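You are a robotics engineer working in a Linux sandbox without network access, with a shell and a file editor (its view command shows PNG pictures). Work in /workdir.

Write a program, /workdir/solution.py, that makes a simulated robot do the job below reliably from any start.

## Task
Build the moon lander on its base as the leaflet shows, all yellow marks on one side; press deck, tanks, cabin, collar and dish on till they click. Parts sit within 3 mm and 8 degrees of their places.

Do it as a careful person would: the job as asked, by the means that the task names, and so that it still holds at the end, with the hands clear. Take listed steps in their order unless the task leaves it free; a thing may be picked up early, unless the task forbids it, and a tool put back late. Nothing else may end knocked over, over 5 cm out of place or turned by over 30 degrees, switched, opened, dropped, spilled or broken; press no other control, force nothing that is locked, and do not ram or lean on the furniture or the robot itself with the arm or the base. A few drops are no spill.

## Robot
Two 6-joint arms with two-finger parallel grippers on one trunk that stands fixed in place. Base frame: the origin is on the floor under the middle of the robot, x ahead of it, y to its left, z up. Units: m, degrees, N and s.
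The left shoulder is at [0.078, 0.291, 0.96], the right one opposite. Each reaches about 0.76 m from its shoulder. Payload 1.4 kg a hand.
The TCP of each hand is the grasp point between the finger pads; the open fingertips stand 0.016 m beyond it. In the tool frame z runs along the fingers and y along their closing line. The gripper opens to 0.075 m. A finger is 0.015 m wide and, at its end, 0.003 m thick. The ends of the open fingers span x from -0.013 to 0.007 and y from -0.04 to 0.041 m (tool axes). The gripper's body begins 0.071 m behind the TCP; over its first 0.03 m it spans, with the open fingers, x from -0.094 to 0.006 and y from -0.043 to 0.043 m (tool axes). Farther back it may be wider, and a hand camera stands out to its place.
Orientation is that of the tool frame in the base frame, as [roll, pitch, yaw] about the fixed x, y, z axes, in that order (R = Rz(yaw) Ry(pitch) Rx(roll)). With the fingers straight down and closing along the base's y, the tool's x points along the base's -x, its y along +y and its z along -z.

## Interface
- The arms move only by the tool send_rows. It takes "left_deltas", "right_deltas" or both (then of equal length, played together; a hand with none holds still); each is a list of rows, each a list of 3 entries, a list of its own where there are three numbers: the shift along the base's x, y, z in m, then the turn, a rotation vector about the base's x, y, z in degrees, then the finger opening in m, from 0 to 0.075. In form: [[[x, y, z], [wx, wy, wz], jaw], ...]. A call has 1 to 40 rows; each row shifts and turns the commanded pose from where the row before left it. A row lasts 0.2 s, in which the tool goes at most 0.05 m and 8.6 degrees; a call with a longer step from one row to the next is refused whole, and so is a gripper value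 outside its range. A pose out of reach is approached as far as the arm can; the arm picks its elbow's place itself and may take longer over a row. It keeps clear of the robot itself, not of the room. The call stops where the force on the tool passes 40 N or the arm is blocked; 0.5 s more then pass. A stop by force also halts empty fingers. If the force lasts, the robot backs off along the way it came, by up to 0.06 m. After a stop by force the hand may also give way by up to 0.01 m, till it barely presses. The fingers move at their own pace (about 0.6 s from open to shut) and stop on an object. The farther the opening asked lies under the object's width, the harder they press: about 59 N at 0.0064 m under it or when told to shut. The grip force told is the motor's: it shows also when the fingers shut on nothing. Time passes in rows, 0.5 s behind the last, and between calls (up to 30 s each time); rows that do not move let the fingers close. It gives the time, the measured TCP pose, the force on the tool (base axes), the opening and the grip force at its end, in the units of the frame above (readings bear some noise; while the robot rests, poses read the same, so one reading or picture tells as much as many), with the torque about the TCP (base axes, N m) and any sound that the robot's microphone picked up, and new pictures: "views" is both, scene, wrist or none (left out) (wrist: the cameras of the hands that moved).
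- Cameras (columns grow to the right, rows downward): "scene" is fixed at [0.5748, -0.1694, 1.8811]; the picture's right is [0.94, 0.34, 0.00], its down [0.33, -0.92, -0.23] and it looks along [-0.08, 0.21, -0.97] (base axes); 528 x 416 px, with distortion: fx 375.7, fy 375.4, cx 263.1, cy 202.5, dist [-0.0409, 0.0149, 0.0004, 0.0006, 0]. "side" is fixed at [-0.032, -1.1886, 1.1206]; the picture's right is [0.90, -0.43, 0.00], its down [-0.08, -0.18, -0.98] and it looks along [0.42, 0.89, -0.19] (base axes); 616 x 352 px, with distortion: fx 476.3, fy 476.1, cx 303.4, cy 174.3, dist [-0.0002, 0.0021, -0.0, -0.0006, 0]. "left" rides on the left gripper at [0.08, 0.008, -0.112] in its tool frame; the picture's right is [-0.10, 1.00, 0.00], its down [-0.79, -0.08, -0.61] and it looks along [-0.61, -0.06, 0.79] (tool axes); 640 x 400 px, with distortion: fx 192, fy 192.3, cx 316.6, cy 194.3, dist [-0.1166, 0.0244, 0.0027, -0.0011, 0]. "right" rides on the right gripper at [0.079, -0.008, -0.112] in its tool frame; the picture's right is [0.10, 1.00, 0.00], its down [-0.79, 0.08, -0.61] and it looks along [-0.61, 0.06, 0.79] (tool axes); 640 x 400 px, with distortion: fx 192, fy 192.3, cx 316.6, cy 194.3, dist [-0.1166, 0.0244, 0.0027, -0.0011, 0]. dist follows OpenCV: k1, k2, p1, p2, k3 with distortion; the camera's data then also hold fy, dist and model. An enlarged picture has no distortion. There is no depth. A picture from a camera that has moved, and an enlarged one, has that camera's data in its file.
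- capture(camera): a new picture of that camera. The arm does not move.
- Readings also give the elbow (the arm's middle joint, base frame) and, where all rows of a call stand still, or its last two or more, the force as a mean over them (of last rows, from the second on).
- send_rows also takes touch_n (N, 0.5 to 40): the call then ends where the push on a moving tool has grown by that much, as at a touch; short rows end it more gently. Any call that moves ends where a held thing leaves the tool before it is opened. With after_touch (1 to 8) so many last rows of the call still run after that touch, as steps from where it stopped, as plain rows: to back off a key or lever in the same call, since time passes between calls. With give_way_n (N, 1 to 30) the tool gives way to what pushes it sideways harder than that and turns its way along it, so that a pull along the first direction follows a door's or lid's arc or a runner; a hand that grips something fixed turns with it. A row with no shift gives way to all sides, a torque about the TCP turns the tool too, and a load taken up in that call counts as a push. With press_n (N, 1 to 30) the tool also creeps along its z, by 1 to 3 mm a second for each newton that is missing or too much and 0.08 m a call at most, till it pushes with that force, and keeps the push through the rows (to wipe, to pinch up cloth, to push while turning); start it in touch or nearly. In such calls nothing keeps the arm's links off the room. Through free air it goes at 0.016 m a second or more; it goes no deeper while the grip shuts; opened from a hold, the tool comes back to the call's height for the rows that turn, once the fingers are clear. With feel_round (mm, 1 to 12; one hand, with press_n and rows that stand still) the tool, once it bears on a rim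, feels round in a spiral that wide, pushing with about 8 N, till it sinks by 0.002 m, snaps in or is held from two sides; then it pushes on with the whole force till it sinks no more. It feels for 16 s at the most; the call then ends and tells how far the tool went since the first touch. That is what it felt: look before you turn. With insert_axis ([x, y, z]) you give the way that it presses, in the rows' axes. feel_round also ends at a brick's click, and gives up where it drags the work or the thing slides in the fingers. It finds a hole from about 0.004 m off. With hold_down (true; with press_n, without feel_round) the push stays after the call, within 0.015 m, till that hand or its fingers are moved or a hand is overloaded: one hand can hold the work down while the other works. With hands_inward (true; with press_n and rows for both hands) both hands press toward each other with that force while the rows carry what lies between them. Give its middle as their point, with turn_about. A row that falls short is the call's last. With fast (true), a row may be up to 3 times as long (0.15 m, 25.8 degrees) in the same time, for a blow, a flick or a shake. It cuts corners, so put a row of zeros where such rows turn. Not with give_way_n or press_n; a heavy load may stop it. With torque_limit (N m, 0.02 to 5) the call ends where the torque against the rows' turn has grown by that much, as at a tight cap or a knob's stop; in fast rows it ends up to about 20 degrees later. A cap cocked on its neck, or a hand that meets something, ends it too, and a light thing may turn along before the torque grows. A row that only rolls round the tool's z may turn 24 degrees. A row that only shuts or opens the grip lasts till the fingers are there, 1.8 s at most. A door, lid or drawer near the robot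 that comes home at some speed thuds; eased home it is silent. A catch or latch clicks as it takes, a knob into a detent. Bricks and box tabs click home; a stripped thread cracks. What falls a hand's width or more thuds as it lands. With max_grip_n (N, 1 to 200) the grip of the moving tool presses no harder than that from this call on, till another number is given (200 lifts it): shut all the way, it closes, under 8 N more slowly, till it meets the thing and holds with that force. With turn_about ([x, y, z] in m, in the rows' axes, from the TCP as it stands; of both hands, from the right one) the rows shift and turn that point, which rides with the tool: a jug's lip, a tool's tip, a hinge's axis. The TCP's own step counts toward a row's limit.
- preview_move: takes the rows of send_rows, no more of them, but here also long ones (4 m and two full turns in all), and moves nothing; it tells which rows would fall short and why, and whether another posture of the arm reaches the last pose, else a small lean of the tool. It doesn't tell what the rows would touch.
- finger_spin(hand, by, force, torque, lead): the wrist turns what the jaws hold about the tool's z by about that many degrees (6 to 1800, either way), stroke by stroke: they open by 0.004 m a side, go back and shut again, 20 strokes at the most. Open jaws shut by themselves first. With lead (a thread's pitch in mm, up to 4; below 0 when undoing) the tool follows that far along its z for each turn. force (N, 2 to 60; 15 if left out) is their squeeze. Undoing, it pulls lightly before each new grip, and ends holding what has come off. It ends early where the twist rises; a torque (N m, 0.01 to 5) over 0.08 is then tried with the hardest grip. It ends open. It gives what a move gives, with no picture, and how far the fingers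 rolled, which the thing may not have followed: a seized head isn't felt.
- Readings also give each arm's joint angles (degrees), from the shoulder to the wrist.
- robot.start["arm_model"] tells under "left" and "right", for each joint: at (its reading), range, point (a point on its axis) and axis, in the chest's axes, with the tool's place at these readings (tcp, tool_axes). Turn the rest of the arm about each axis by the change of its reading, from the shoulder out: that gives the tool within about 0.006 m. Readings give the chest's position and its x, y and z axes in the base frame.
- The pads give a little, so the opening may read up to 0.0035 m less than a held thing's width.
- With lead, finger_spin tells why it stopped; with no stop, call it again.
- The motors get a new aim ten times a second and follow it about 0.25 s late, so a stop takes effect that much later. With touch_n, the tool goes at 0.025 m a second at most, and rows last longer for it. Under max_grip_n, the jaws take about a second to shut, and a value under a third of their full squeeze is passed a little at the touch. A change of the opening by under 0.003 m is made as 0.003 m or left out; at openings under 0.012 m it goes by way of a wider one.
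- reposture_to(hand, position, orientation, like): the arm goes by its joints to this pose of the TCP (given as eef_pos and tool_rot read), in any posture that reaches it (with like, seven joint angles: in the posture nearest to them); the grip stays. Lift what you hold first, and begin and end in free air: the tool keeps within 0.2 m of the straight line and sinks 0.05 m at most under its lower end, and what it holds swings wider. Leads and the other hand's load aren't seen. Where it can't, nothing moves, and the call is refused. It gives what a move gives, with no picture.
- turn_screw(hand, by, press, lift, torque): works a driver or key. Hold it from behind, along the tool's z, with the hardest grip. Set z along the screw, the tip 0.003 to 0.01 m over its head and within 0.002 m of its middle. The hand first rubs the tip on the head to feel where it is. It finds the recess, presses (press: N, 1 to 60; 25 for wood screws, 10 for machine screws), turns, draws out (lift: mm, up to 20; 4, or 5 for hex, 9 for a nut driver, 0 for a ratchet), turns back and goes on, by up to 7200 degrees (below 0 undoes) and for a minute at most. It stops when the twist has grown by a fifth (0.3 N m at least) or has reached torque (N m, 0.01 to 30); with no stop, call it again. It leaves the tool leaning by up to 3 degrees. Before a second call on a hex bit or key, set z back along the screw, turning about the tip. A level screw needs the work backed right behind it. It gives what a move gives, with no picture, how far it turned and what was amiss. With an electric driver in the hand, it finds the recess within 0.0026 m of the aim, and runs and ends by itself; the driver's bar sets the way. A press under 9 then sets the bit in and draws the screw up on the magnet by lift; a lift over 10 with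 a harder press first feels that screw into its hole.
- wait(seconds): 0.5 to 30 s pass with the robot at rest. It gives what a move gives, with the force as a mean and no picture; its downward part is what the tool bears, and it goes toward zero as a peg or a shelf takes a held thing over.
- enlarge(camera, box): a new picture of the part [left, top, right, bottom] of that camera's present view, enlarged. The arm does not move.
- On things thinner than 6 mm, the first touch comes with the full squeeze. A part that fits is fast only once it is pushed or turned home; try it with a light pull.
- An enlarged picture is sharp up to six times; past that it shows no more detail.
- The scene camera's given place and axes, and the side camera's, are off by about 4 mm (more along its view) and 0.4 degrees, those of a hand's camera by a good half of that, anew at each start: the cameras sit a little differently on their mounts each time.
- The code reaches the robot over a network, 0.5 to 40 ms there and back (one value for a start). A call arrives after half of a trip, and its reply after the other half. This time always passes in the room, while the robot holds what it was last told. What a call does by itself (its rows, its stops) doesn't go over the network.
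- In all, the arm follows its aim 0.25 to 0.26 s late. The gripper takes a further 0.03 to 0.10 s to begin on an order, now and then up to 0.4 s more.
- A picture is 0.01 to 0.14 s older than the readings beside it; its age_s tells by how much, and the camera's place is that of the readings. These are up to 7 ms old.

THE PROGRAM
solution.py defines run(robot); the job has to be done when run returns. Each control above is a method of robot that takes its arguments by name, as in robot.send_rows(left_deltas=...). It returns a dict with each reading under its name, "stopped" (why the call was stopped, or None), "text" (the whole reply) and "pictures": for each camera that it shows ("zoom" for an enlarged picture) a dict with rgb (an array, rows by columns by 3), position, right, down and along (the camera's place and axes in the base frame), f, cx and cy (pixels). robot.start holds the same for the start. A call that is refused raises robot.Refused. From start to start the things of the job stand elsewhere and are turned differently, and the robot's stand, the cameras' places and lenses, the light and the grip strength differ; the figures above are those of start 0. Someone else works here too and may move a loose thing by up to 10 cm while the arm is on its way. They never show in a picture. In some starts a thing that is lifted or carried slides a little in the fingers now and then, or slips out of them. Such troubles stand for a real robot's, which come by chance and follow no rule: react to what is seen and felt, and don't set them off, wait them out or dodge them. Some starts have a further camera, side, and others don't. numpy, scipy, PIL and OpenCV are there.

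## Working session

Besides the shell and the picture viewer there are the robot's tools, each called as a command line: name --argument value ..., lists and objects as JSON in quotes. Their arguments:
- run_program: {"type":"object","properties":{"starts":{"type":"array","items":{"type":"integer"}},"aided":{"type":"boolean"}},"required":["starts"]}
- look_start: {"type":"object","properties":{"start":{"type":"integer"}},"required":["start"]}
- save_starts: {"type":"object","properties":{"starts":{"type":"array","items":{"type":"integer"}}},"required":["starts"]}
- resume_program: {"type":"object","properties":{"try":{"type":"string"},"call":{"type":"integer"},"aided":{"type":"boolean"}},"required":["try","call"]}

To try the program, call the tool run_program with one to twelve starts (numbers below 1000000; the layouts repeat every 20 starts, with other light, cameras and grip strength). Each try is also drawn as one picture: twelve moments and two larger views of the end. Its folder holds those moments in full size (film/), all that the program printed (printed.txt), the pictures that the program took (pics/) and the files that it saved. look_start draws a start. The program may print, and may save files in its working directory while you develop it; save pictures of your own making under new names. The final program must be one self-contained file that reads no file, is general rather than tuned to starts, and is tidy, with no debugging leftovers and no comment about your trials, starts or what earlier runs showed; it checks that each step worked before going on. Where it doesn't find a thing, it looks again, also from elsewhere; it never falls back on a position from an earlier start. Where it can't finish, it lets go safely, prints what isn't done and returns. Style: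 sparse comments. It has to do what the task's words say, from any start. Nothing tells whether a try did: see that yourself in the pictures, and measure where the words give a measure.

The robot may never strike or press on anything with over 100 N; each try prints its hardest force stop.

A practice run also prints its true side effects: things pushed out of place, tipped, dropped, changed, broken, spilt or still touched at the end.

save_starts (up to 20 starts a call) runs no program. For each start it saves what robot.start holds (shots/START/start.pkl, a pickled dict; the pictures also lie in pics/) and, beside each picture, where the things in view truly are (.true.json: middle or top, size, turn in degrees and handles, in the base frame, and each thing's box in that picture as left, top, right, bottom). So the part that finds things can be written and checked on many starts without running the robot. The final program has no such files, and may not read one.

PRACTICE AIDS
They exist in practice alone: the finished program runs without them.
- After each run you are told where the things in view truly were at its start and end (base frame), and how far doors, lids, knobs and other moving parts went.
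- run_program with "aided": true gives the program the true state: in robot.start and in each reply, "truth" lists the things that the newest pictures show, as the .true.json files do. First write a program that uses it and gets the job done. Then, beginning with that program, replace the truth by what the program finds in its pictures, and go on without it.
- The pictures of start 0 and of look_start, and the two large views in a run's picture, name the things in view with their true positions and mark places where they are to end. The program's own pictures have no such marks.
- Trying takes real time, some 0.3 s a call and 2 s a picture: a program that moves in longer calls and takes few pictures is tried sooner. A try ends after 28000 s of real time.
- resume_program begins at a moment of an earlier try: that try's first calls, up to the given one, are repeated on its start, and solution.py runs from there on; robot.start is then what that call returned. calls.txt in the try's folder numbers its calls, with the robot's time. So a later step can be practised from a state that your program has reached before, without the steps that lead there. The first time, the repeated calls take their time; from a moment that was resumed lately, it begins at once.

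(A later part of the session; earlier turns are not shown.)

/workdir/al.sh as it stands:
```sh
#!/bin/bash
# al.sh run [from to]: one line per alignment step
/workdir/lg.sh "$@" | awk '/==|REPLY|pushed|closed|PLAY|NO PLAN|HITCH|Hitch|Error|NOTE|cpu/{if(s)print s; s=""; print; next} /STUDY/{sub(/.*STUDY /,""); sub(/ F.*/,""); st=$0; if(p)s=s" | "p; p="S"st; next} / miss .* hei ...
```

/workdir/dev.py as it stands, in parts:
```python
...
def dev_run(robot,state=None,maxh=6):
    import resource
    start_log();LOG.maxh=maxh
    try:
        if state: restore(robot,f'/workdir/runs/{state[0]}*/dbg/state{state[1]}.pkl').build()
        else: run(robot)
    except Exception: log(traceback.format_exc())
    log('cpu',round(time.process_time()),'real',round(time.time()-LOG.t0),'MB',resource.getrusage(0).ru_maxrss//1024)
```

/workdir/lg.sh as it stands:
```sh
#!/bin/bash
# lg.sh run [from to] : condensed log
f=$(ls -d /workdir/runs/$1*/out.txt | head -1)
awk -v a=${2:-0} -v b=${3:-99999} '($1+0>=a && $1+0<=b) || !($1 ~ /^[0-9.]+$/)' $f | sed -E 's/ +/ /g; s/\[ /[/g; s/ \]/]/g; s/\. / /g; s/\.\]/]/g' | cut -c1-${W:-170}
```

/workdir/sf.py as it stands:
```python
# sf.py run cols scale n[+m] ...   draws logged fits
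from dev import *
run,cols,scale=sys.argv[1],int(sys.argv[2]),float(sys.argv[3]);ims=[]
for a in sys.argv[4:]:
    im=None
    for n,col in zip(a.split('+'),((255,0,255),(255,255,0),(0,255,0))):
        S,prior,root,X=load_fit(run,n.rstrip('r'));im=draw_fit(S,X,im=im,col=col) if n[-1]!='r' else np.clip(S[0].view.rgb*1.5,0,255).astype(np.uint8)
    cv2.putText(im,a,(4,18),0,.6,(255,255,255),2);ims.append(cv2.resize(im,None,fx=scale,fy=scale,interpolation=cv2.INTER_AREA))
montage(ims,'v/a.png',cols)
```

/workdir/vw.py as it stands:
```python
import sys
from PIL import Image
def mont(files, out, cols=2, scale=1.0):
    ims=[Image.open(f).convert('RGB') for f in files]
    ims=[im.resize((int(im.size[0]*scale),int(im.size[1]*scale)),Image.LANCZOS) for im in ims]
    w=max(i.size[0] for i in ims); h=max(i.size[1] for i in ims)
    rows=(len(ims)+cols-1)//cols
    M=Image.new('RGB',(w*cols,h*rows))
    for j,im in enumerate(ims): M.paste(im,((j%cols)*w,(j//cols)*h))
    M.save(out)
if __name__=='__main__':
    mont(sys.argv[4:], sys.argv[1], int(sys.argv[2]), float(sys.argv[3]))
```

```bash
cd /workdir; for s in 22; do echo "#### $s"; WW=420 ./al.sh 014_start$s | sed -n '/== leg/,$p' | grep -v '^  File\|^    ' | head -50; done; ./lg.sh 014_start28 340 394 | cut -c1-150
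```

```text
#### 22
 194.1 == leg pick right 0.9 q [16 64 49 24 99 12] grip [7 -0 20] [-0.6 0 -0.8] [-0 -1 0] call 156
 210.6 closed on 15.3 of 15.7
 212.4 == leg fit right 0.9 q [30 49 73 15 80 -12] grip [8 -0 18] [-0.6 0 -0.8] [-0 -1 -0] call 166
 | [-1.1 -6.5] h26.4 t0.5 | [2.12 -2.47] h7.1 t0.2 | [0.78 -0.6] h6.8 t0.4 | [0.73 -0.6] h6.8 t0.5
 223.9 NOTE sunk aside 2.4 above 1.8
 | S[-1.97 1.39 11.41] [-0.2 -0.3 0.1] | [2.24 0.37] h12.7 t0.7 | [-0.81 2.68] h10.4 t1.0 | [-2.64 1.41] h7.0 t1.1 | [-0.31 1.64] h10.3 t0.9 | [-1.25 -0.95] h6.7 t0.8 | [-0.21 -0.39] h8.8 t0.7
 237.6 NOTE sunk aside 0.8 above 0.6
 | S[0.77 0.22 10.23] [-0.6 -0.9 0.7]
 239.5 NOTE sunk aside 1.5 above -2.5
 241.5 pushed 4 F [-6.2 -4.2 7.5]
 | S[1.45 0.06 7.05] [-0.8 -1.2 0.7] | S[1.16 0.15 0.65] [-0.7 -1.8 0.4]
 246.2 == leg pick right 8.3 q [8 41 99 34 91 44] grip [33 11 -34] [-0 -1 0.1] [0.9 0 0.3] call 200
 259.4 closed on 4.4 of 4.1
 261.1 == leg set down right 8.2 q [-1 39 103 36 91 93] grip [33 11 -34] [-0 -1 0.1] [0.9 -0 0.3] call 211
 273.1 == leg pick right 3.9 q [-23 65 72 68 57 44] grip [0 12 22] [-0 -0.8 -0.6] [1 -0 0] call 219
 280.2 closed on 14.8 of 15.7
 282.0 == leg fit right 0.0 q [36 50 78 -3 80 -6] grip [-0 12 22] [0 -0.8 -0.6] [1 0 0] call 227
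 | [-4.69 -1.53] h17.0 t0.7 | [-0.64 -2.86] h7.3 t0.5 | [-0 -2.34] h5.2 t0.7 | [-0.76 0.49] h7.7 t0.5
 299.6 NOTE sunk aside 0.9 above 1.2
 | S[0.88 -0.2 10.84] [0.7 -0.2 -0.1]
 301.6 NOTE sunk aside 0.9 above 1.2
 | S[0.89 -0.33 10.79] [0.8 -0.2 0.1]
 303.5 NOTE sunk aside 1.0 above 1.1
 | S[0.87 -0.38 10.75] [0.8 -0.2 0.2] | [-0.61 0.58] h9.7 t0.1 | [-0.7 0.46] h9.8 t0.2
 310.4 NOTE sunk aside 0.7 above 1.0
 | S[0.67 0.05 10.56] [1 -0.2 -0.1]
 312.3 NOTE sunk aside 0.7 above 0.9
 | S[0.67 -0.09 10.49] [1.1 -0.2 0]
 314.2 NOTE sunk aside 0.7 above 0.8
 | S[0.63 -0.17 10.42] [1.1 -0.2 0.2] | [-0.58 0.27] h10.8 t0.1
 319.6 NOTE sunk aside 0.4 above 0.4
 | S[0.29 0.24 10.03] [1.6 -0.1 -0]
 321.5 NOTE sunk aside 0.4 above 0.4
 | S[0.26 0.25 9.97] [1.7 -0.1 0]
 323.4 NOTE sunk aside 0.3 above 0.3
 | S[0.2 0.26 9.9] [1.9 -0.1 0.1] | [-0.41 -0.2] h9.6 t1.2
 328.7 NOTE sunk aside 7.6 above 1.4
 | S[-1.1 -7.5 10.97] [1.3 0.2 -0.5] | [5.76 4.23] h10.7 t0.9 | [-2.7 -1.94] h4.3 t2.3 | [-2.07 1.8] h10.6 t0.5 | [2.58 5.29] h1.6 t0.5 | [3.01 -1.69] h5.5 t0.5 | [0.78 1.34] h5.5 t0.3 | [0.89 -1.61] h2.6 t0.8 | [-0.92 0.54] h2.6 t0.7
 345.7 NOTE sunk aside 7.0 above 1.8
 | S[0.23 -6.98 11.41] [-0.6 0.3 -0.2]
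 348.2 HITCH engage < fit < advance < build the leg does not find its peg
 351.1 == leg fit right 1.8 q [35 50 79 -5 79 -6] grip [-1 11 22] [0 -0.8 -0.6] [1 0 0] call 287
 | [-4.24 -4.92] h1.8 t2.3 | [-1.42 -0.36] h9.8 t0.6 | [-1.21 -0.78] h0.8 t1.8 | [-0.27 -0.07] h3.0 t1.5
 360.8 NOTE sunk aside 7.5 above 1.6
 | S[-0.68 -7.43 11.24] [0.1 0 0.9] | [5.38 4.39] h12.7 t1.4 | [0.21 0.72] h7.4 t0.6
 367.7 NOTE sunk aside 7.0 above 1.6
 | S[-0.42 -7 11.24] [-0 0.1 0.4] | [4.93 4.28] h13.4 t1.2 | [0.22 -1.76] h5.4 t0.7 | [-1.59 0.73] h5.4 t0.9 | [0.32 -0.97] h6.2 t0.7 | [-1.09 0.86] h6.2 t0.8 | [-1.08 0.88] h6.2 t0.9 | [0.43 -1.02] h6.2 t0.7
 383.0 NOTE sunk aside 7.6 above 1.7
 | S[-1.99 -7.37 11.35] [0.6 0.1 0.1] | [6.33 3.66] h12.4 t1.1 | [-0.17 1.56] h10.4 t0.2 | [0.18 -0.41] h8.7 t0.3
 391.7 NOTE sunk aside 6.4 above 1.7
 340.1 follow right step [0.02 -5.1 -2.36 7.47 0 0.02] miss [0.02 -0.16 0.75 -0.83 -0.04 -0.09]
 340.1 fit#589 leg obj score 0.75 n 231 strain 0.6 [-0.1 -0.3 0.1] [1.3 0.2 -0]
 340.1 == leg hand over left 6.2 q [45 -5 119 30 78 -111] grip [-5 0 20] [0.4 0 -0.9] [0 1 0] call 281
 340.1 route right spare 2.0 rows 9 [0 0] [0 0]
 353.3 follow right step [16.51 -1.2 -22.61 28.77 -46.21 69.59] miss [0.02 0.03 0.32 0.29 0.25 -0.38]
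 353.3 fit#590 leg obj score 0.69 n 234 strain 0.5 [-0 -0.4 0.9] [-0.1 -0.4 -0.1]
 353.3 route left spare 2.0 rows 25 [0 0] [0 0]
 365.4 follow left step [109.49 -10.85 29.1 -38.74 -11.98 -110.87] miss [0.09 -1.36 0.17 0.24 -0.02 0.07]
 365.4 fit#591 leg cam score 0.60 n 263 strain 0.7 [-1.9 -2.9 3.2] [0.5 -0.7 -1.2]
 367.8 follow left step [0.27 4.97 0.88 -4.93 0.55 1.68] miss [-0.04 0.26 0 0.14 -0.08 -0.08]
 367.8 settle [0.1 -0.2 2.3] [-0.3 -0.3 0.1]
 369.4 follow left step [0 -0.22 -0.1 0 0 0] miss [0.04 -0.75 0.11 0 0 0.12]
 369.4 settle [0.9 -0.6 -4.3] [0.5 0.3 0]
 370.9 follow left step [0 0.76 -0.12 0 0 0] miss [-0.07 -0.12 0.24 -0.1 -0.05 -0.14]
 370.9 settle [0.6 -0.3 0.6] [-0.1 -0.1 0.1]
 370.9 fit#592 leg cam score 0.56 n 308 strain 0.4 [2.1 -0 -0] [0.1 0.4 -0.3]
 373.0 follow left step [0.9 2.23 0.82 -3.52 1.15 0.74] miss [0.04 0.36 -0.05 -0.13 0.14 0.33]
 373.0 settle [-0.6 0.3 2] [-0.1 -0.2 -0.3]
 374.5 follow left step [0 -0.39 0.1 0 0 0] miss [-0.06 -0.38 0.16 0.02 -0.12 -0.01]
 374.5 settle [0.6 -0.6 -1.4] [0.3 0.1 -0.2]
 376.0 follow left step [0 0.39 -0.17 0 0 0] miss [-0.01 0.32 -0.15 -0.08 0.02 -0]
 376.0 settle [-0.7 0.8 0.9] [0.1 -0.1 -0.2]
 377.8 follow left step [0 -0.35 0.21 0 0 0] miss [0 -0.03 -0.28 0.14 -0.02 -0]
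 377.8 settle [-0.4 0.5 -1.9] [0.3 0.1 -0.2]
 379.3 follow left step [0 0.08 0.18 0 0 0] miss [-0.06 0.22 -0.16 0.02 -0.01 -0.04]
 379.3 fit#593 leg cam score 0.58 n 315 strain 1.0 [-0.6 -0.3 0.6] [-0.1 -0 -0]
 379.3 settle [0.2 1.3 -0.9] [0.3 -0 -0.2]
 381.0 follow left step [-0.24 0 0.18 0 0 0] miss [-0.17 0.06 0.27 0.24 0.06 -0.03]
 381.0 settle [0.3 -2.2 3.6] [-0.3 -0.5 -0.5]
 382.5 follow left step [0.39 0 -0.45 0 0 0] miss [-0.22 -0.04 -0.03 -0.12 0 0.05]
 382.5 settle [-1.2 -0.5 -0.6] [0.2 -0.1 -0.5]
 384.1 follow left step [0.22 0 0.12 0 0 0] miss [-0 0.02 0.04 0.01 0.08 -0.02]
 384.1 settle [-0.1 -0.3 0.8] [0 -0.2 -0.4]
 385.6 closed on 15.3 of 15.7
 389.2 follow right step [-4.08 -0.09 -5.7 9.54 0.01 -5.38] miss [-0.14 0.37 0.16 -0.13 0.08 0.07]
 389.2 route right spare 2.0 rows 19 [0 0] [0 0]
 393.8 follow right step [-82.02 -22.02 -0.96 6.73 46.01 -83.32] miss [0.4 -0.81 0.36 -0.66 -0.03 0.94]
 393.8 fit#594 leg obj score 0.59 n 256 strain 2.8 [-0.8 -1.8 -0.4] [-0.3 0.2 0.3]
 393.8 == leg fit left 0.4 q [36 57 54 48 85 -7] grip [-7 -0 20] [0.4 -0 -0.9] [0 1 0] call 305
 393.8 route left spare 2.0 rows 23 [0 0] [0 -4]
 File "/workdir/src/j_job.py", line 112, in build
 self.advance(names)
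 ~~~~~~~~~~~~^^^^^^^
 File "/workdir/src/j_job.py", line 82, in advance
 getattr(self, move.verb.replace(" ", "_"))(part, move)
 ~~~~~~~~~~~~~~~~~~~~~~~~~~~~~~~~~~~~~~~~~~^^^^^^^^^^^^
 File "/workdir/src/i_work.py", line 304, in fit
 if self.engage(arm, seat)[2, 3] > 0.014:
 ~~~~~~~~~~~^^^^^^^^^^^
 File "/workdir/src/i_work.py", line 269, in engage
 found = self.study(arm, seat)
 File "/workdir/src/i_work.py", line 228, in study
 self.measure_load(arm, view, 0.6)
 ~~~~~~~~~~~~~~~~~^^^^^^^^^^^^^^^^
 File "/workdir/src/i_work.py", line 137, in measure_load
 raise Hitch(f"the {part.kind.name} is not seen in the hand")
dev.Hitch: the leg is not seen in the hand

During handling of the above exception, another exception occurred:

Traceback (most recent call last):
 File "/workdir/dev.py", line 111, in dev_run
 else: run(robot)
 ~~~^^^^^^^
 File "/workdir/src/j_job.py", line 124, in run
 job.build()
 ~~~~~~~~~^^
 File "/workdir/src/j_job.py", line 115, in build
 log_hitch(self) #DEV
 ~~~~~~~~~^^^^^^
 File "/workdir/dev.py", line 100, in log_hitch
 if LOG.h>=getattr(LOG,'maxh',6): raise Abort()
 ^^^^^^^^^^^^^
dev.Abort
```

```bash
cd /workdir; ./lg.sh 014_start28 514 529 | grep fit#; ./lg.sh 014_start21 468 476 | grep fit#
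```

```text
 514.0 fit#641 deck cam score 0.60 n 432 strain 1.1 [-0.7 -0.9 -0.2] [-0 0 -0.1]
 514.0 fit#642 leg obj score 0.62 n 79 strain 0.0 [-0 -0 0] [0 -0 -0]
 516.9 fit#643 deck cam score 0.57 n 467 strain 0.4 [0.1 -0.1 0.7] [-0.1 -0 0]
 516.9 fit#644 leg obj score 0.57 n 20 strain 0.3 [-0 0.3 -0.1] [0.4 -0.5 0.2]
 518.9 fit#645 deck cam score 0.58 n 460 strain 0.0 [0 0 -0] [0 0 -0]
 518.9 fit#646 leg obj score 0.58 n 20 strain 0.1 [0 0.1 -0.1] [0.2 -0.3 0.1]
 520.8 fit#647 deck cam score 0.58 n 460 strain 0.0 [0.1 -0 -0] [-0 0 -0]
 520.8 fit#648 leg obj score 0.58 n 20 strain 0.0 [0 -0 -0] [0.1 -0.1 0.1]
 523.3 fit#649 deck cam score 0.60 n 432 strain 0.5 [-0.1 0.1 -0.7] [0.1 0.1 0]
 523.3 fit#650 leg obj score 0.63 n 62 strain 0.5 [-0 -0.1 0] [-0.6 1.1 -0.3]
 526.0 fit#651 deck cam score 0.58 n 465 strain 0.5 [-0.3 -0.1 0.6] [-0.1 -0.1 -0]
 526.0 fit#652 leg obj score 0.53 n 19 strain 0.1 [0 0.1 0] [0.1 -0.4 0.1]
 527.9 fit#653 deck cam score 0.56 n 482 strain 0.1 [0.3 0 -0.1] [-0 0.1 0]
 527.9 fit#654 leg obj score 0.00 n 0 strain 0.0 [0 0 0] [0 0 0]
 527.9 fit#655 leg obj score 0.00 n 0 strain 0.0 [0 0 0] [0 0 0]
 469.3 fit#424 deck cam score 0.61 n 446 strain 0.0 [-0.1 0.1 -0.1] [0 -0 -0]
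 469.3 fit#425 leg obj score 0.82 n 73 strain 0.0 [0.1 -0 -0] [-0.1 -0 -0]
 471.0 fit#426 deck cam score 0.61 n 437 strain 0.1 [0.1 -0.2 -0.3] [-0 0 -0]
 471.0 fit#427 leg obj score 0.81 n 81 strain 0.0 [-0 -0 0] [-0 0 0.1]
 473.7 fit#428 deck cam score 0.58 n 513 strain 0.2 [0.3 -0.3 -0] [0 -0 -0]
 473.7 fit#429 leg obj score 0.00 n 0 strain 0.0 [0 0 0] [0 0 0]
 473.7 fit#430 leg obj score 0.00 n 0 strain 0.0 [0 0 0] [0 0 0]
```

```bash
cd /workdir; python sf.py 014_start28 2 1 641+642 645r; cp v/a.png v/b.png;  python sf.py 014_start21 2 1 426+427 428r; python vw.py v/c.png 1 1 v/b.png v/a.png
```

```text
(no output)
```

View /workdir/v/c.png

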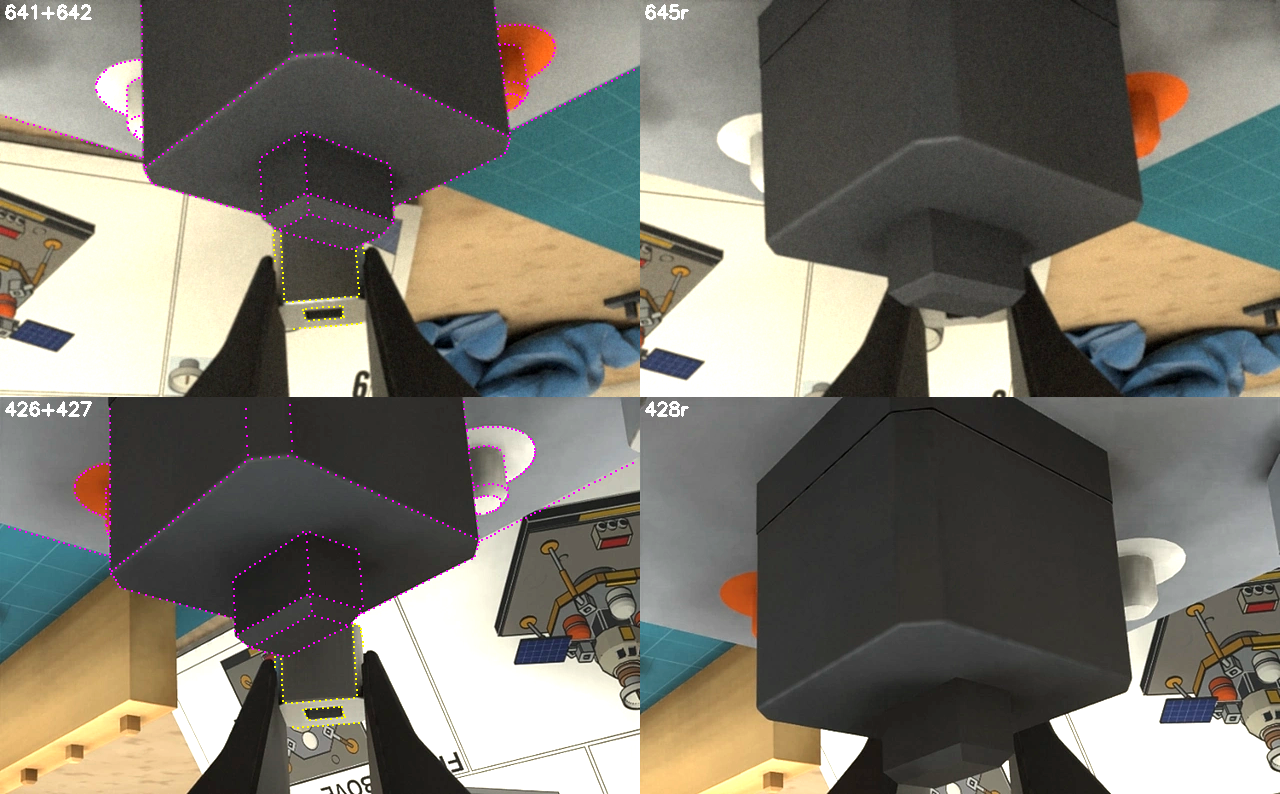

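```bash
cd /workdir; ./lg.sh 014_start22 296 304 | cut -c1-150;  ./lg.sh 014_start22 323 329 | cut -c1-150
```

```text
 296.9 follow right step [0.19 0 -0.38 0 0 0] miss [0 0.03 -0.1 0.09 -0.12 -0.04]
 296.9 fit#367 deck cam score 0.72 n 805 strain 0.2 [-0.3 0.4 -0.1] [0 -0 0.1]
 296.9 fit#368 leg obj score 0.75 n 312 strain 0.1 [-0.1 -0.2 0] [-0 0.1 -0.3]
 296.9 STUDY [0.62 -1.45 17.26] [0.2 -0.1 -0.4] F [-0.7 -0.3 -0.3]
 296.9 miss [-0.76 0.49] height 7.7 turned 0.5
 299.6 follow right step [0 1.49 0 0 0 0] miss [0.06 -0.87 0.1 -0.12 -0.03 0.04]
 299.6 fit#369 deck cam score 0.72 n 766 strain 0.5 [0.3 -0.4 0.6] [0 -0.1 -0.1]
 299.6 fit#370 leg obj score 0.74 n 315 strain 0.1 [0.1 0.2 -0] [0.1 -0.1 0.4]
 299.6 STUDY [0.88 -0.2 10.84] [0.7 -0.2 -0.1] F [-4.6 -3.4 1.2]
 299.6 NOTE sunk aside 0.9 above 1.2
 301.6 follow right step [0 0.48 0 0 0 0] miss [0.06 -0.52 0.02 -0.04 -0.01 0.03]
 301.6 fit#371 deck cam score 0.73 n 766 strain 0.1 [0.1 -0.2 -0.2] [-0 0 -0]
 301.6 fit#372 leg obj score 0.73 n 315 strain 0.0 [0.1 0.1 -0] [-0 0 0.1]
 301.6 STUDY [0.89 -0.33 10.79] [0.8 -0.2 0.1] F [-3.9 -4.2 0.4]
 301.6 NOTE sunk aside 0.9 above 1.2
 303.5 follow right step [0 0.48 0 0 0 0] miss [-0.02 -0.53 0.08 -0.1 -0.06 -0.01]
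 303.5 fit#373 deck cam score 0.72 n 767 strain 0.0 [-0 0.2 0.1] [-0 0 0]
 303.5 fit#374 leg obj score 0.74 n 315 strain 0.0 [0 0.1 -0] [-0 -0 0.1]
 303.5 STUDY [0.87 -0.38 10.75] [0.8 -0.2 0.2] F [-3.9 -2.3 1.2]
 303.5 NOTE sunk aside 1.0 above 1.1
 File "/workdir/src/j_job.py", line 112, in build
 self.advance(names)
 ~~~~~~~~~~~~^^^^^^^
 File "/workdir/src/j_job.py", line 82, in advance
 getattr(self, move.verb.replace(" ", "_"))(part, move)
 ~~~~~~~~~~~~~~~~~~~~~~~~~~~~~~~~~~~~~~~~~~^^^^^^^^^^^^
 File "/workdir/src/i_work.py", line 304, in fit
 if self.engage(arm, seat)[2, 3] > 0.014:
 ~~~~~~~~~~~^^^^^^^^^^^
 File "/workdir/src/i_work.py", line 278, in engage
 raise Hitch(f"the {kind.name} does not find its peg")
dev.Hitch: the leg does not find its peg

During handling of the above exception, another exception occurred:

Traceback (most recent call last):
 File "/workdir/dev.py", line 111, in dev_run
 else: run(robot)
 ~~~^^^^^^^
 File "/workdir/src/j_job.py", line 124, in run
 job.build()
 ~~~~~~~~~^^
 File "/workdir/src/j_job.py", line 115, in build
 log_hitch(self) #DEV
 ~~~~~~~~~^^^^^^
 File "/workdir/dev.py", line 100, in log_hitch
 if LOG.h>=getattr(LOG,'maxh',6): raise Abort()
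 ^^^^^^^^^^^^^
dev.Abort

 323.4 follow right step [0 0.48 0 0 0 0] miss [-0.02 -0.29 -0.46 0.48 -0.01 0.04]
 323.4 fit#391 deck cam score 0.74 n 775 strain 0.2 [-0.2 -0.1 0.3] [0 -0 -0]
 323.4 fit#392 leg obj score 0.72 n 314 strain 0.0 [-0 -0 -0] [0 -0 0.1]
 323.4 STUDY [0.2 0.26 9.9] [1.9 -0.1 0.1] F [-5.5 -4.5 4]
 323.4 NOTE sunk aside 0.3 above 0.3
 325.9 follow right step [0 -1.15 0 0 0 0] miss [0.04 0.14 -0.03 0.12 -0 -0]
 325.9 fit#393 deck cam score 0.72 n 815 strain 0.8 [0.4 0.1 -0.9] [-0 0 0]
 325.9 fit#394 leg obj score 0.74 n 314 strain 0.1 [-0.1 -0.1 0] [-0.1 0.1 -0.3]
 325.9 STUDY [-0.17 -1.56 19.25] [1.1 0 -0.2] F [-4.3 -3.4 -0.4]
 325.9 miss [-0.41 -0.2] height 9.6 turned 1.2
 328.7 follow right step [0 1.68 0 0 0 0] miss [-0.06 0.27 -1.09 -1.47 -0.14 -0.03]
 328.7 fit#395 deck cam score 0.72 n 784 strain 0.2 [-0.2 0.1 0.5] [0 -0 0]
 328.7 fit#396 leg obj score 0.72 n 316 strain 0.2 [-0.2 -0.3 0.1] [-0.6 0.5 -0.3]
 328.7 STUDY [-1.1 -7.5 10.97] [1.3 0.2 -0.5] F [-0.2 -0.1 2.6]
 328.7 NOTE sunk aside 7.6 above 1.4
 File "/workdir/src/j_job.py", line 112, in build
 self.advance(names)
 ~~~~~~~~~~~~^^^^^^^
 File "/workdir/src/j_job.py", line 82, in advance
 getattr(self, move.verb.replace(" ", "_"))(part, move)
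 ~~~~~~~~~~~~~~~~~~~~~~~~~~~~~~~~~~~~~~~~~~^^^^^^^^^^^^
 File "/workdir/src/i_work.py", line 304, in fit
 if self.engage(arm, seat)[2, 3] > 0.014:
 ~~~~~~~~~~~^^^^^^^^^^^
 File "/workdir/src/i_work.py", line 278, in engage
 raise Hitch(f"the {kind.name} does not find its peg")
dev.Hitch: the leg does not find its peg

During handling of the above exception, another exception occurred:

Traceback (most recent call last):
 File "/workdir/dev.py", line 111, in dev_run
 else: run(robot)
 ~~~^^^^^^^
 File "/workdir/src/j_job.py", line 124, in run
 job.build()
 ~~~~~~~~~^^
 File "/workdir/src/j_job.py", line 115, in build
 log_hitch(self) #DEV
 ~~~~~~~~~^^^^^^
 File "/workdir/dev.py", line 100, in log_hitch
 if LOG.h>=getattr(LOG,'maxh',6): raise Abort()
 ^^^^^^^^^^^^^
dev.Abort
```

```bash
cd /workdir; cat > lg.sh <<'E'
#!/bin/bash
# lg.sh run [from to] : condensed log
f=$(ls -d /workdir/runs/$1*/out.txt | head -1)
awk -v a=${2:-0} -v b=${3:-99999} '($1 ~ /^[0-9.]+$/ && $1+0>=a && $1+0<=b) || (b==99999 && $1 !~ /^[0-9.]+$/)' $f | sed -E 's/ +/ /g; s/\[ /[/g; s/ \]/]/g; s/\. / /g; s/\.\]/]/g' | cut -c1-${W:-170}
E
sed -i 's/    except Exception: log(traceback.format_exc())/    except Abort: log("NOTE aborted")\n    except Exception: log(traceback.format_exc())/' dev.py
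python sf.py 014_start22 2 1 367+368 371+372 391r 395r
```

```text
(no output)
```

View /workdir/v/a.png

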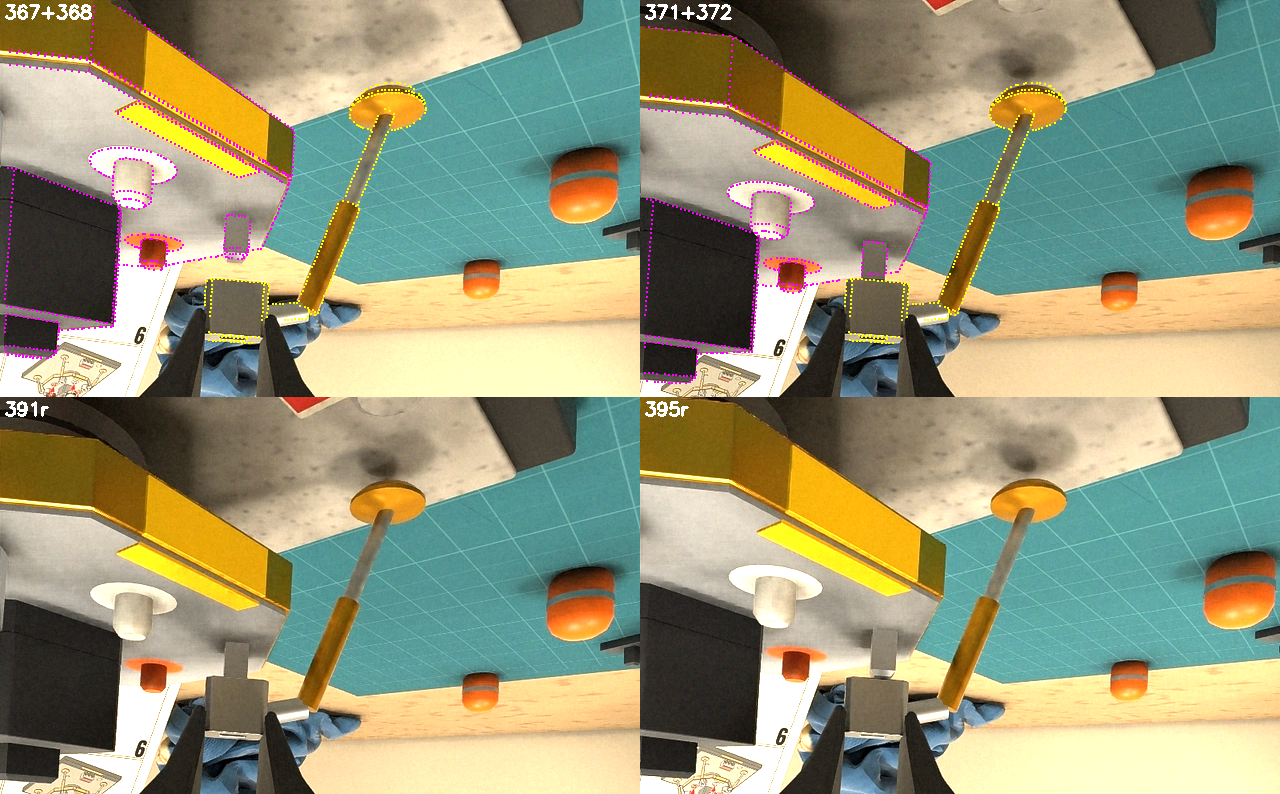

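```bash
cd /workdir; grep PLAY runs/014*/out.txt; ./lg.sh 014_start28 500 517 | grep -v 'leg obj\|STUDY'; ./lg.sh 014_start28 402 416 | grep -v 'leg obj\|STUDY'; ./lg.sh 014_start21 364 378 | grep -v 'leg obj\|STUDY'; grep -A1 -B3 REPLY runs/014_start28/out.txt | cut -c1-330 | sed -n 1,40p
```

```text
runs/014_start21/out.txt:  41.9   PLAY left [0.091 0.04  0.035 0.005]
runs/014_start21/out.txt:  57.5   PLAY right [0.041 0.001 0.061 0.03 ]
runs/014_start22/out.txt:  39.7   PLAY left [-0.008  0.019 -0.019  0.031]
runs/014_start22/out.txt:  55.4   PLAY right [0.041 0.061 0.007 0.022]
runs/014_start28/out.txt:  42.6   PLAY left [0.085 0.034 0.135 0.021]
runs/014_start28/out.txt:  58.5   PLAY right [ 0.124 -0.006  0.119 -0.013]
 502.5 follow left step [-0.5 67.26 -103.38 101.86 62.15 186.23] miss [0.33 -1.02 -0.67 0.59 -0.2 0.1]
 502.5 fit#628 mat+base+rack+deck cam score 0.39 n 1620 strain 0.4 [-0.1 -1.2 0.8] [-0.3 -0.1 -0.1]
 502.5 fit#629 deck cam score 0.63 n 397 strain 0.4 [0.1 -0.3 -0.1] [0 -0 0.2]
 502.5 miss [-7.36 -1.86] height 36.9 turned 1.7
 505.3 follow left step [-0.59 2.17 2.33 -3.15 0.5 -0.45] miss [0.08 -0.85 1.06 -0.84 -0.41 -0.29]
 505.3 fit#631 deck cam score 0.61 n 427 strain 5.6 [2.3 2.1 0.1] [-0.1 0.1 0.3]
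 505.3 miss [-0.61 2.59] height 10.2 turned 1.6
 507.0 follow left step [0.4 0.67 -0.54 0 0 0] miss [0.1 -0.42 0.03 -0 0.04 -0.18]
 507.0 fit#633 deck cam score 0.60 n 441 strain 3.7 [-1.6 -1.6 -0.3] [0.1 0 -0.2]
 507.0 miss [-2.26 -2.5] height 10.0 turned 1.8
 508.8 follow left step [-0.6 0 -0.17 0 0 0] miss [-0 0.12 0 0.06 0.12 0.06]
 508.8 fit#635 deck cam score 0.59 n 418 strain 2.5 [1 1.4 -0] [0 -0 0.2]
 508.8 miss [0.73 2.54] height 9.6 turned 1.8
 510.6 follow left step [0.5 0 -0.2 0 0 0] miss [-0.01 -0.08 0.4 -0.2 0.12 -0.04]
 510.6 fit#637 deck cam score 0.60 n 435 strain 1.7 [-1 -1 0.1] [-0 0 -0.2]
 510.6 miss [-1.17 -0.79] height 9.5 turned 1.8
 512.3 follow left step [-0.35 0 -0.17 0 0 0] miss [-0.08 -0.12 0.21 -0.22 0.09 -0.13]
 512.3 fit#639 deck cam score 0.58 n 417 strain 1.8 [1 1 -0.1] [0 -0 0.1]
 512.3 miss [1.45 2.29] height 10.2 turned 1.8
 514.0 follow left step [0.53 0 0 0 0 0] miss [-0.05 0.07 -0.12 0.02 0.09 -0.08]
 514.0 fit#641 deck cam score 0.60 n 432 strain 1.1 [-0.7 -0.9 -0.2] [-0 0 -0.1]
 514.0 miss [-0.41 -0.73] height 10.2 turned 1.9
 516.9 follow left step [0 2.15 0 0 0 0] miss [0 -0.93 -0.16 0.03 0.17 -0.03]
 516.9 fit#643 deck cam score 0.57 n 467 strain 0.4 [0.1 -0.1 0.7] [-0.1 -0 0]
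 516.9 NOTE sunk aside 0.7 above 1.1
 402.9 follow left step [-0.43 2.09 1.44 -2.48 -0.39 -0.33] miss [0.01 -0.76 1.2 -0.67 -0.19 -0.17]
 402.9 fit#598 deck cam score 0.62 n 414 strain 0.7 [-0 0.9 -0.6] [0.1 -0.1 0]
 402.9 miss [-1.26 1.89] height 10.8 turned 0.6
 404.7 follow left step [0.3 0.77 -0.62 0 0 0] miss [0.06 -0.86 0.66 -0.15 -0.02 -0.03]
 404.7 fit#600 deck cam score 0.63 n 344 strain 3.4 [-1 -1.7 0.7] [-0.1 -0 -0.2]
 404.7 miss [-2.98 -1.57] height 12.7 turned 1.0
 406.4 follow left step [-0.53 0.84 -0.39 0 0 0] miss [0.05 -0.83 0.4 -0.46 0.04 0.05]
 406.4 fit#602 deck cam score 0.62 n 337 strain 4.6 [1.4 2 0.1] [0 -0 0.2]
 406.4 miss [2.14 1.62] height 13.2 turned 1.4
 408.1 follow left step [0.49 0.55 0.2 0 0 0] miss [-0.01 -0.03 0.99 -0.05 0.03 -0.05]
 408.1 fit#604 deck cam score 0.65 n 440 strain 1.9 [-0.2 -1.3 -0.7] [-0 0 -0.1]
 408.1 miss [-2.58 0.49] height 1.6 turned 0.3
 409.9 follow left step [-0.3 0 -0.66 0 0 0] miss [-0.11 0.11 -0.29 0.13 -0.11 -0.04]
 409.9 fit#606 deck cam score 0.61 n 428 strain 1.2 [0.8 0.6 -0.1] [0.1 0.1 0.2]
 409.9 miss [1.33 1.53] height 5.7 turned 0.3
 411.6 follow left step [0.4 0 0 0 0 0] miss [-0.01 0.09 -0.07 0.05 -0.06 -0.06]
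 411.6 fit#608 deck cam score 0.60 n 433 strain 1.9 [-1 -0.8 -0] [0 -0.2 -0.2]
 411.6 miss [-0.78 -0.96] height 5.8 turned 0.6
 413.4 follow left step [-0.32 0 0 0 0 0] miss [-0.01 0.1 -0.03 -0.02 -0.02 0.03]
 413.4 fit#610 deck cam score 0.61 n 436 strain 0.3 [0.5 0.2 0.1] [-0 0.1 0]
 413.4 miss [0.52 0.39] height 5.7 turned 1.1
 415.9 follow left step [0 1.5 0 0 0 0] miss [0.1 -0.71 -0.25 0.22 -0.03 -0.01]
 415.9 fit#612 deck cam score 0.62 n 433 strain 0.4 [-0.3 -0 0.3] [-0.1 -0.1 -0]
 415.9 NOTE sunk aside 0.5 above 0.3
 366.4 follow left step [-0.3 2.16 1.11 -2.54 -0.17 0.02] miss [-0.11 -0.17 0.02 0.29 -0.16 -0.02]
 366.4 fit#387 deck cam score 0.72 n 789 strain 0.1 [0.2 0 0.2] [0 0 -0.1]
 366.4 miss [-1.88 1.65] height 9.8 turned 0.3
 368.2 follow left step [0.17 0.7 -0.58 0 0 0] miss [-0.01 -0.16 0.42 0.15 0.08 -0.01]
 368.2 fit#389 deck cam score 0.72 n 767 strain 0.2 [-0.3 0.4 0.1] [0.1 -0 0.1]
 368.2 miss [-2.01 1.9] height 5.3 turned 0.3
 369.9 follow left step [0.07 0 -0.64 0 0 0] miss [-0.04 -0.07 0.62 -0.19 0.05 -0.01]
 369.9 fit#391 deck cam score 0.71 n 781 strain 0.1 [0.2 0.1 0.2] [0 0 0]
 369.9 miss [-1.53 1.63] height 6.6 turned 0.3
 371.6 follow left step [0.09 0 -0.51 0 0 0] miss [-0.08 0.04 0.19 0.11 -0.04 -0.06]
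 371.6 fit#393 deck cam score 0.71 n 786 strain 0.1 [0.1 0.2 -0.2] [0 0 -0]
 371.6 miss [-0.88 1.24] height 7.9 turned 0.3
 373.3 follow left step [0.06 0 -0.33 0 0 0] miss [0.05 0.03 0.12 0.11 0.04 -0.04]
 373.3 fit#395 deck cam score 0.71 n 786 strain 0.5 [0.3 0.5 -0.2] [-0 -0 0.1]
 373.3 miss [-0.66 0.96] height 8.6 turned 0.4
 375.0 follow left step [0.06 0 -0.25 0 0 0] miss [-0.02 0.05 0.12 0.01 -0.06 -0.07]
 375.0 fit#397 deck cam score 0.71 n 788 strain 0.1 [-0.1 -0 0.2] [-0 -0 0]
 375.0 miss [-0.58 0.22] height 9.2 turned 0.7
 377.8 follow left step [0 1.82 0 0 0 0] miss [0.02 -0.08 -0.19 -0.09 0.05 -0.06]
 377.8 fit#399 deck cam score 0.71 n 588 strain 0.3 [-0.1 0.3 0.4] [-0.1 0.1 0]
 377.8 NOTE sunk aside 1.0 above -6.1
 174.0   settle [-2.6  1.2 -2.3] [ 0.   0.1 -0.2]
 175.6   follow left step [-0.3   0.07  0.4   0.    0.    0.  ] miss [ 0.14 -0.06  0.16  0.03 -0.04 -0.02]
 177.2   closed on 33.3 of 33.8
 178.7   REPLY send_rows stopped in row 6 (left hand): the held thing left the tool; the commanded pose is now the measured one ['stopped in row 6 (left hand): the held thing left the tool; the commanded pose is now the measured one']
 179.4 HITCH send < follow < lift < pick < advance < build the left arm was stopped
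--
 235.5   STUDY [ 0.65  0.35 11.41] [ 0.8  0.8 -0.1] F [-1.2  1.6 -0.3]
 235.5   NOTE sunk aside 0.7 above -4.0
 238.7   pushed 13 F [-3.8  3.  13.2]
 240.3   REPLY send_rows None ['heard: snap']
 240.3   pushed 19 F [-2.6  1.3 19. ]
```

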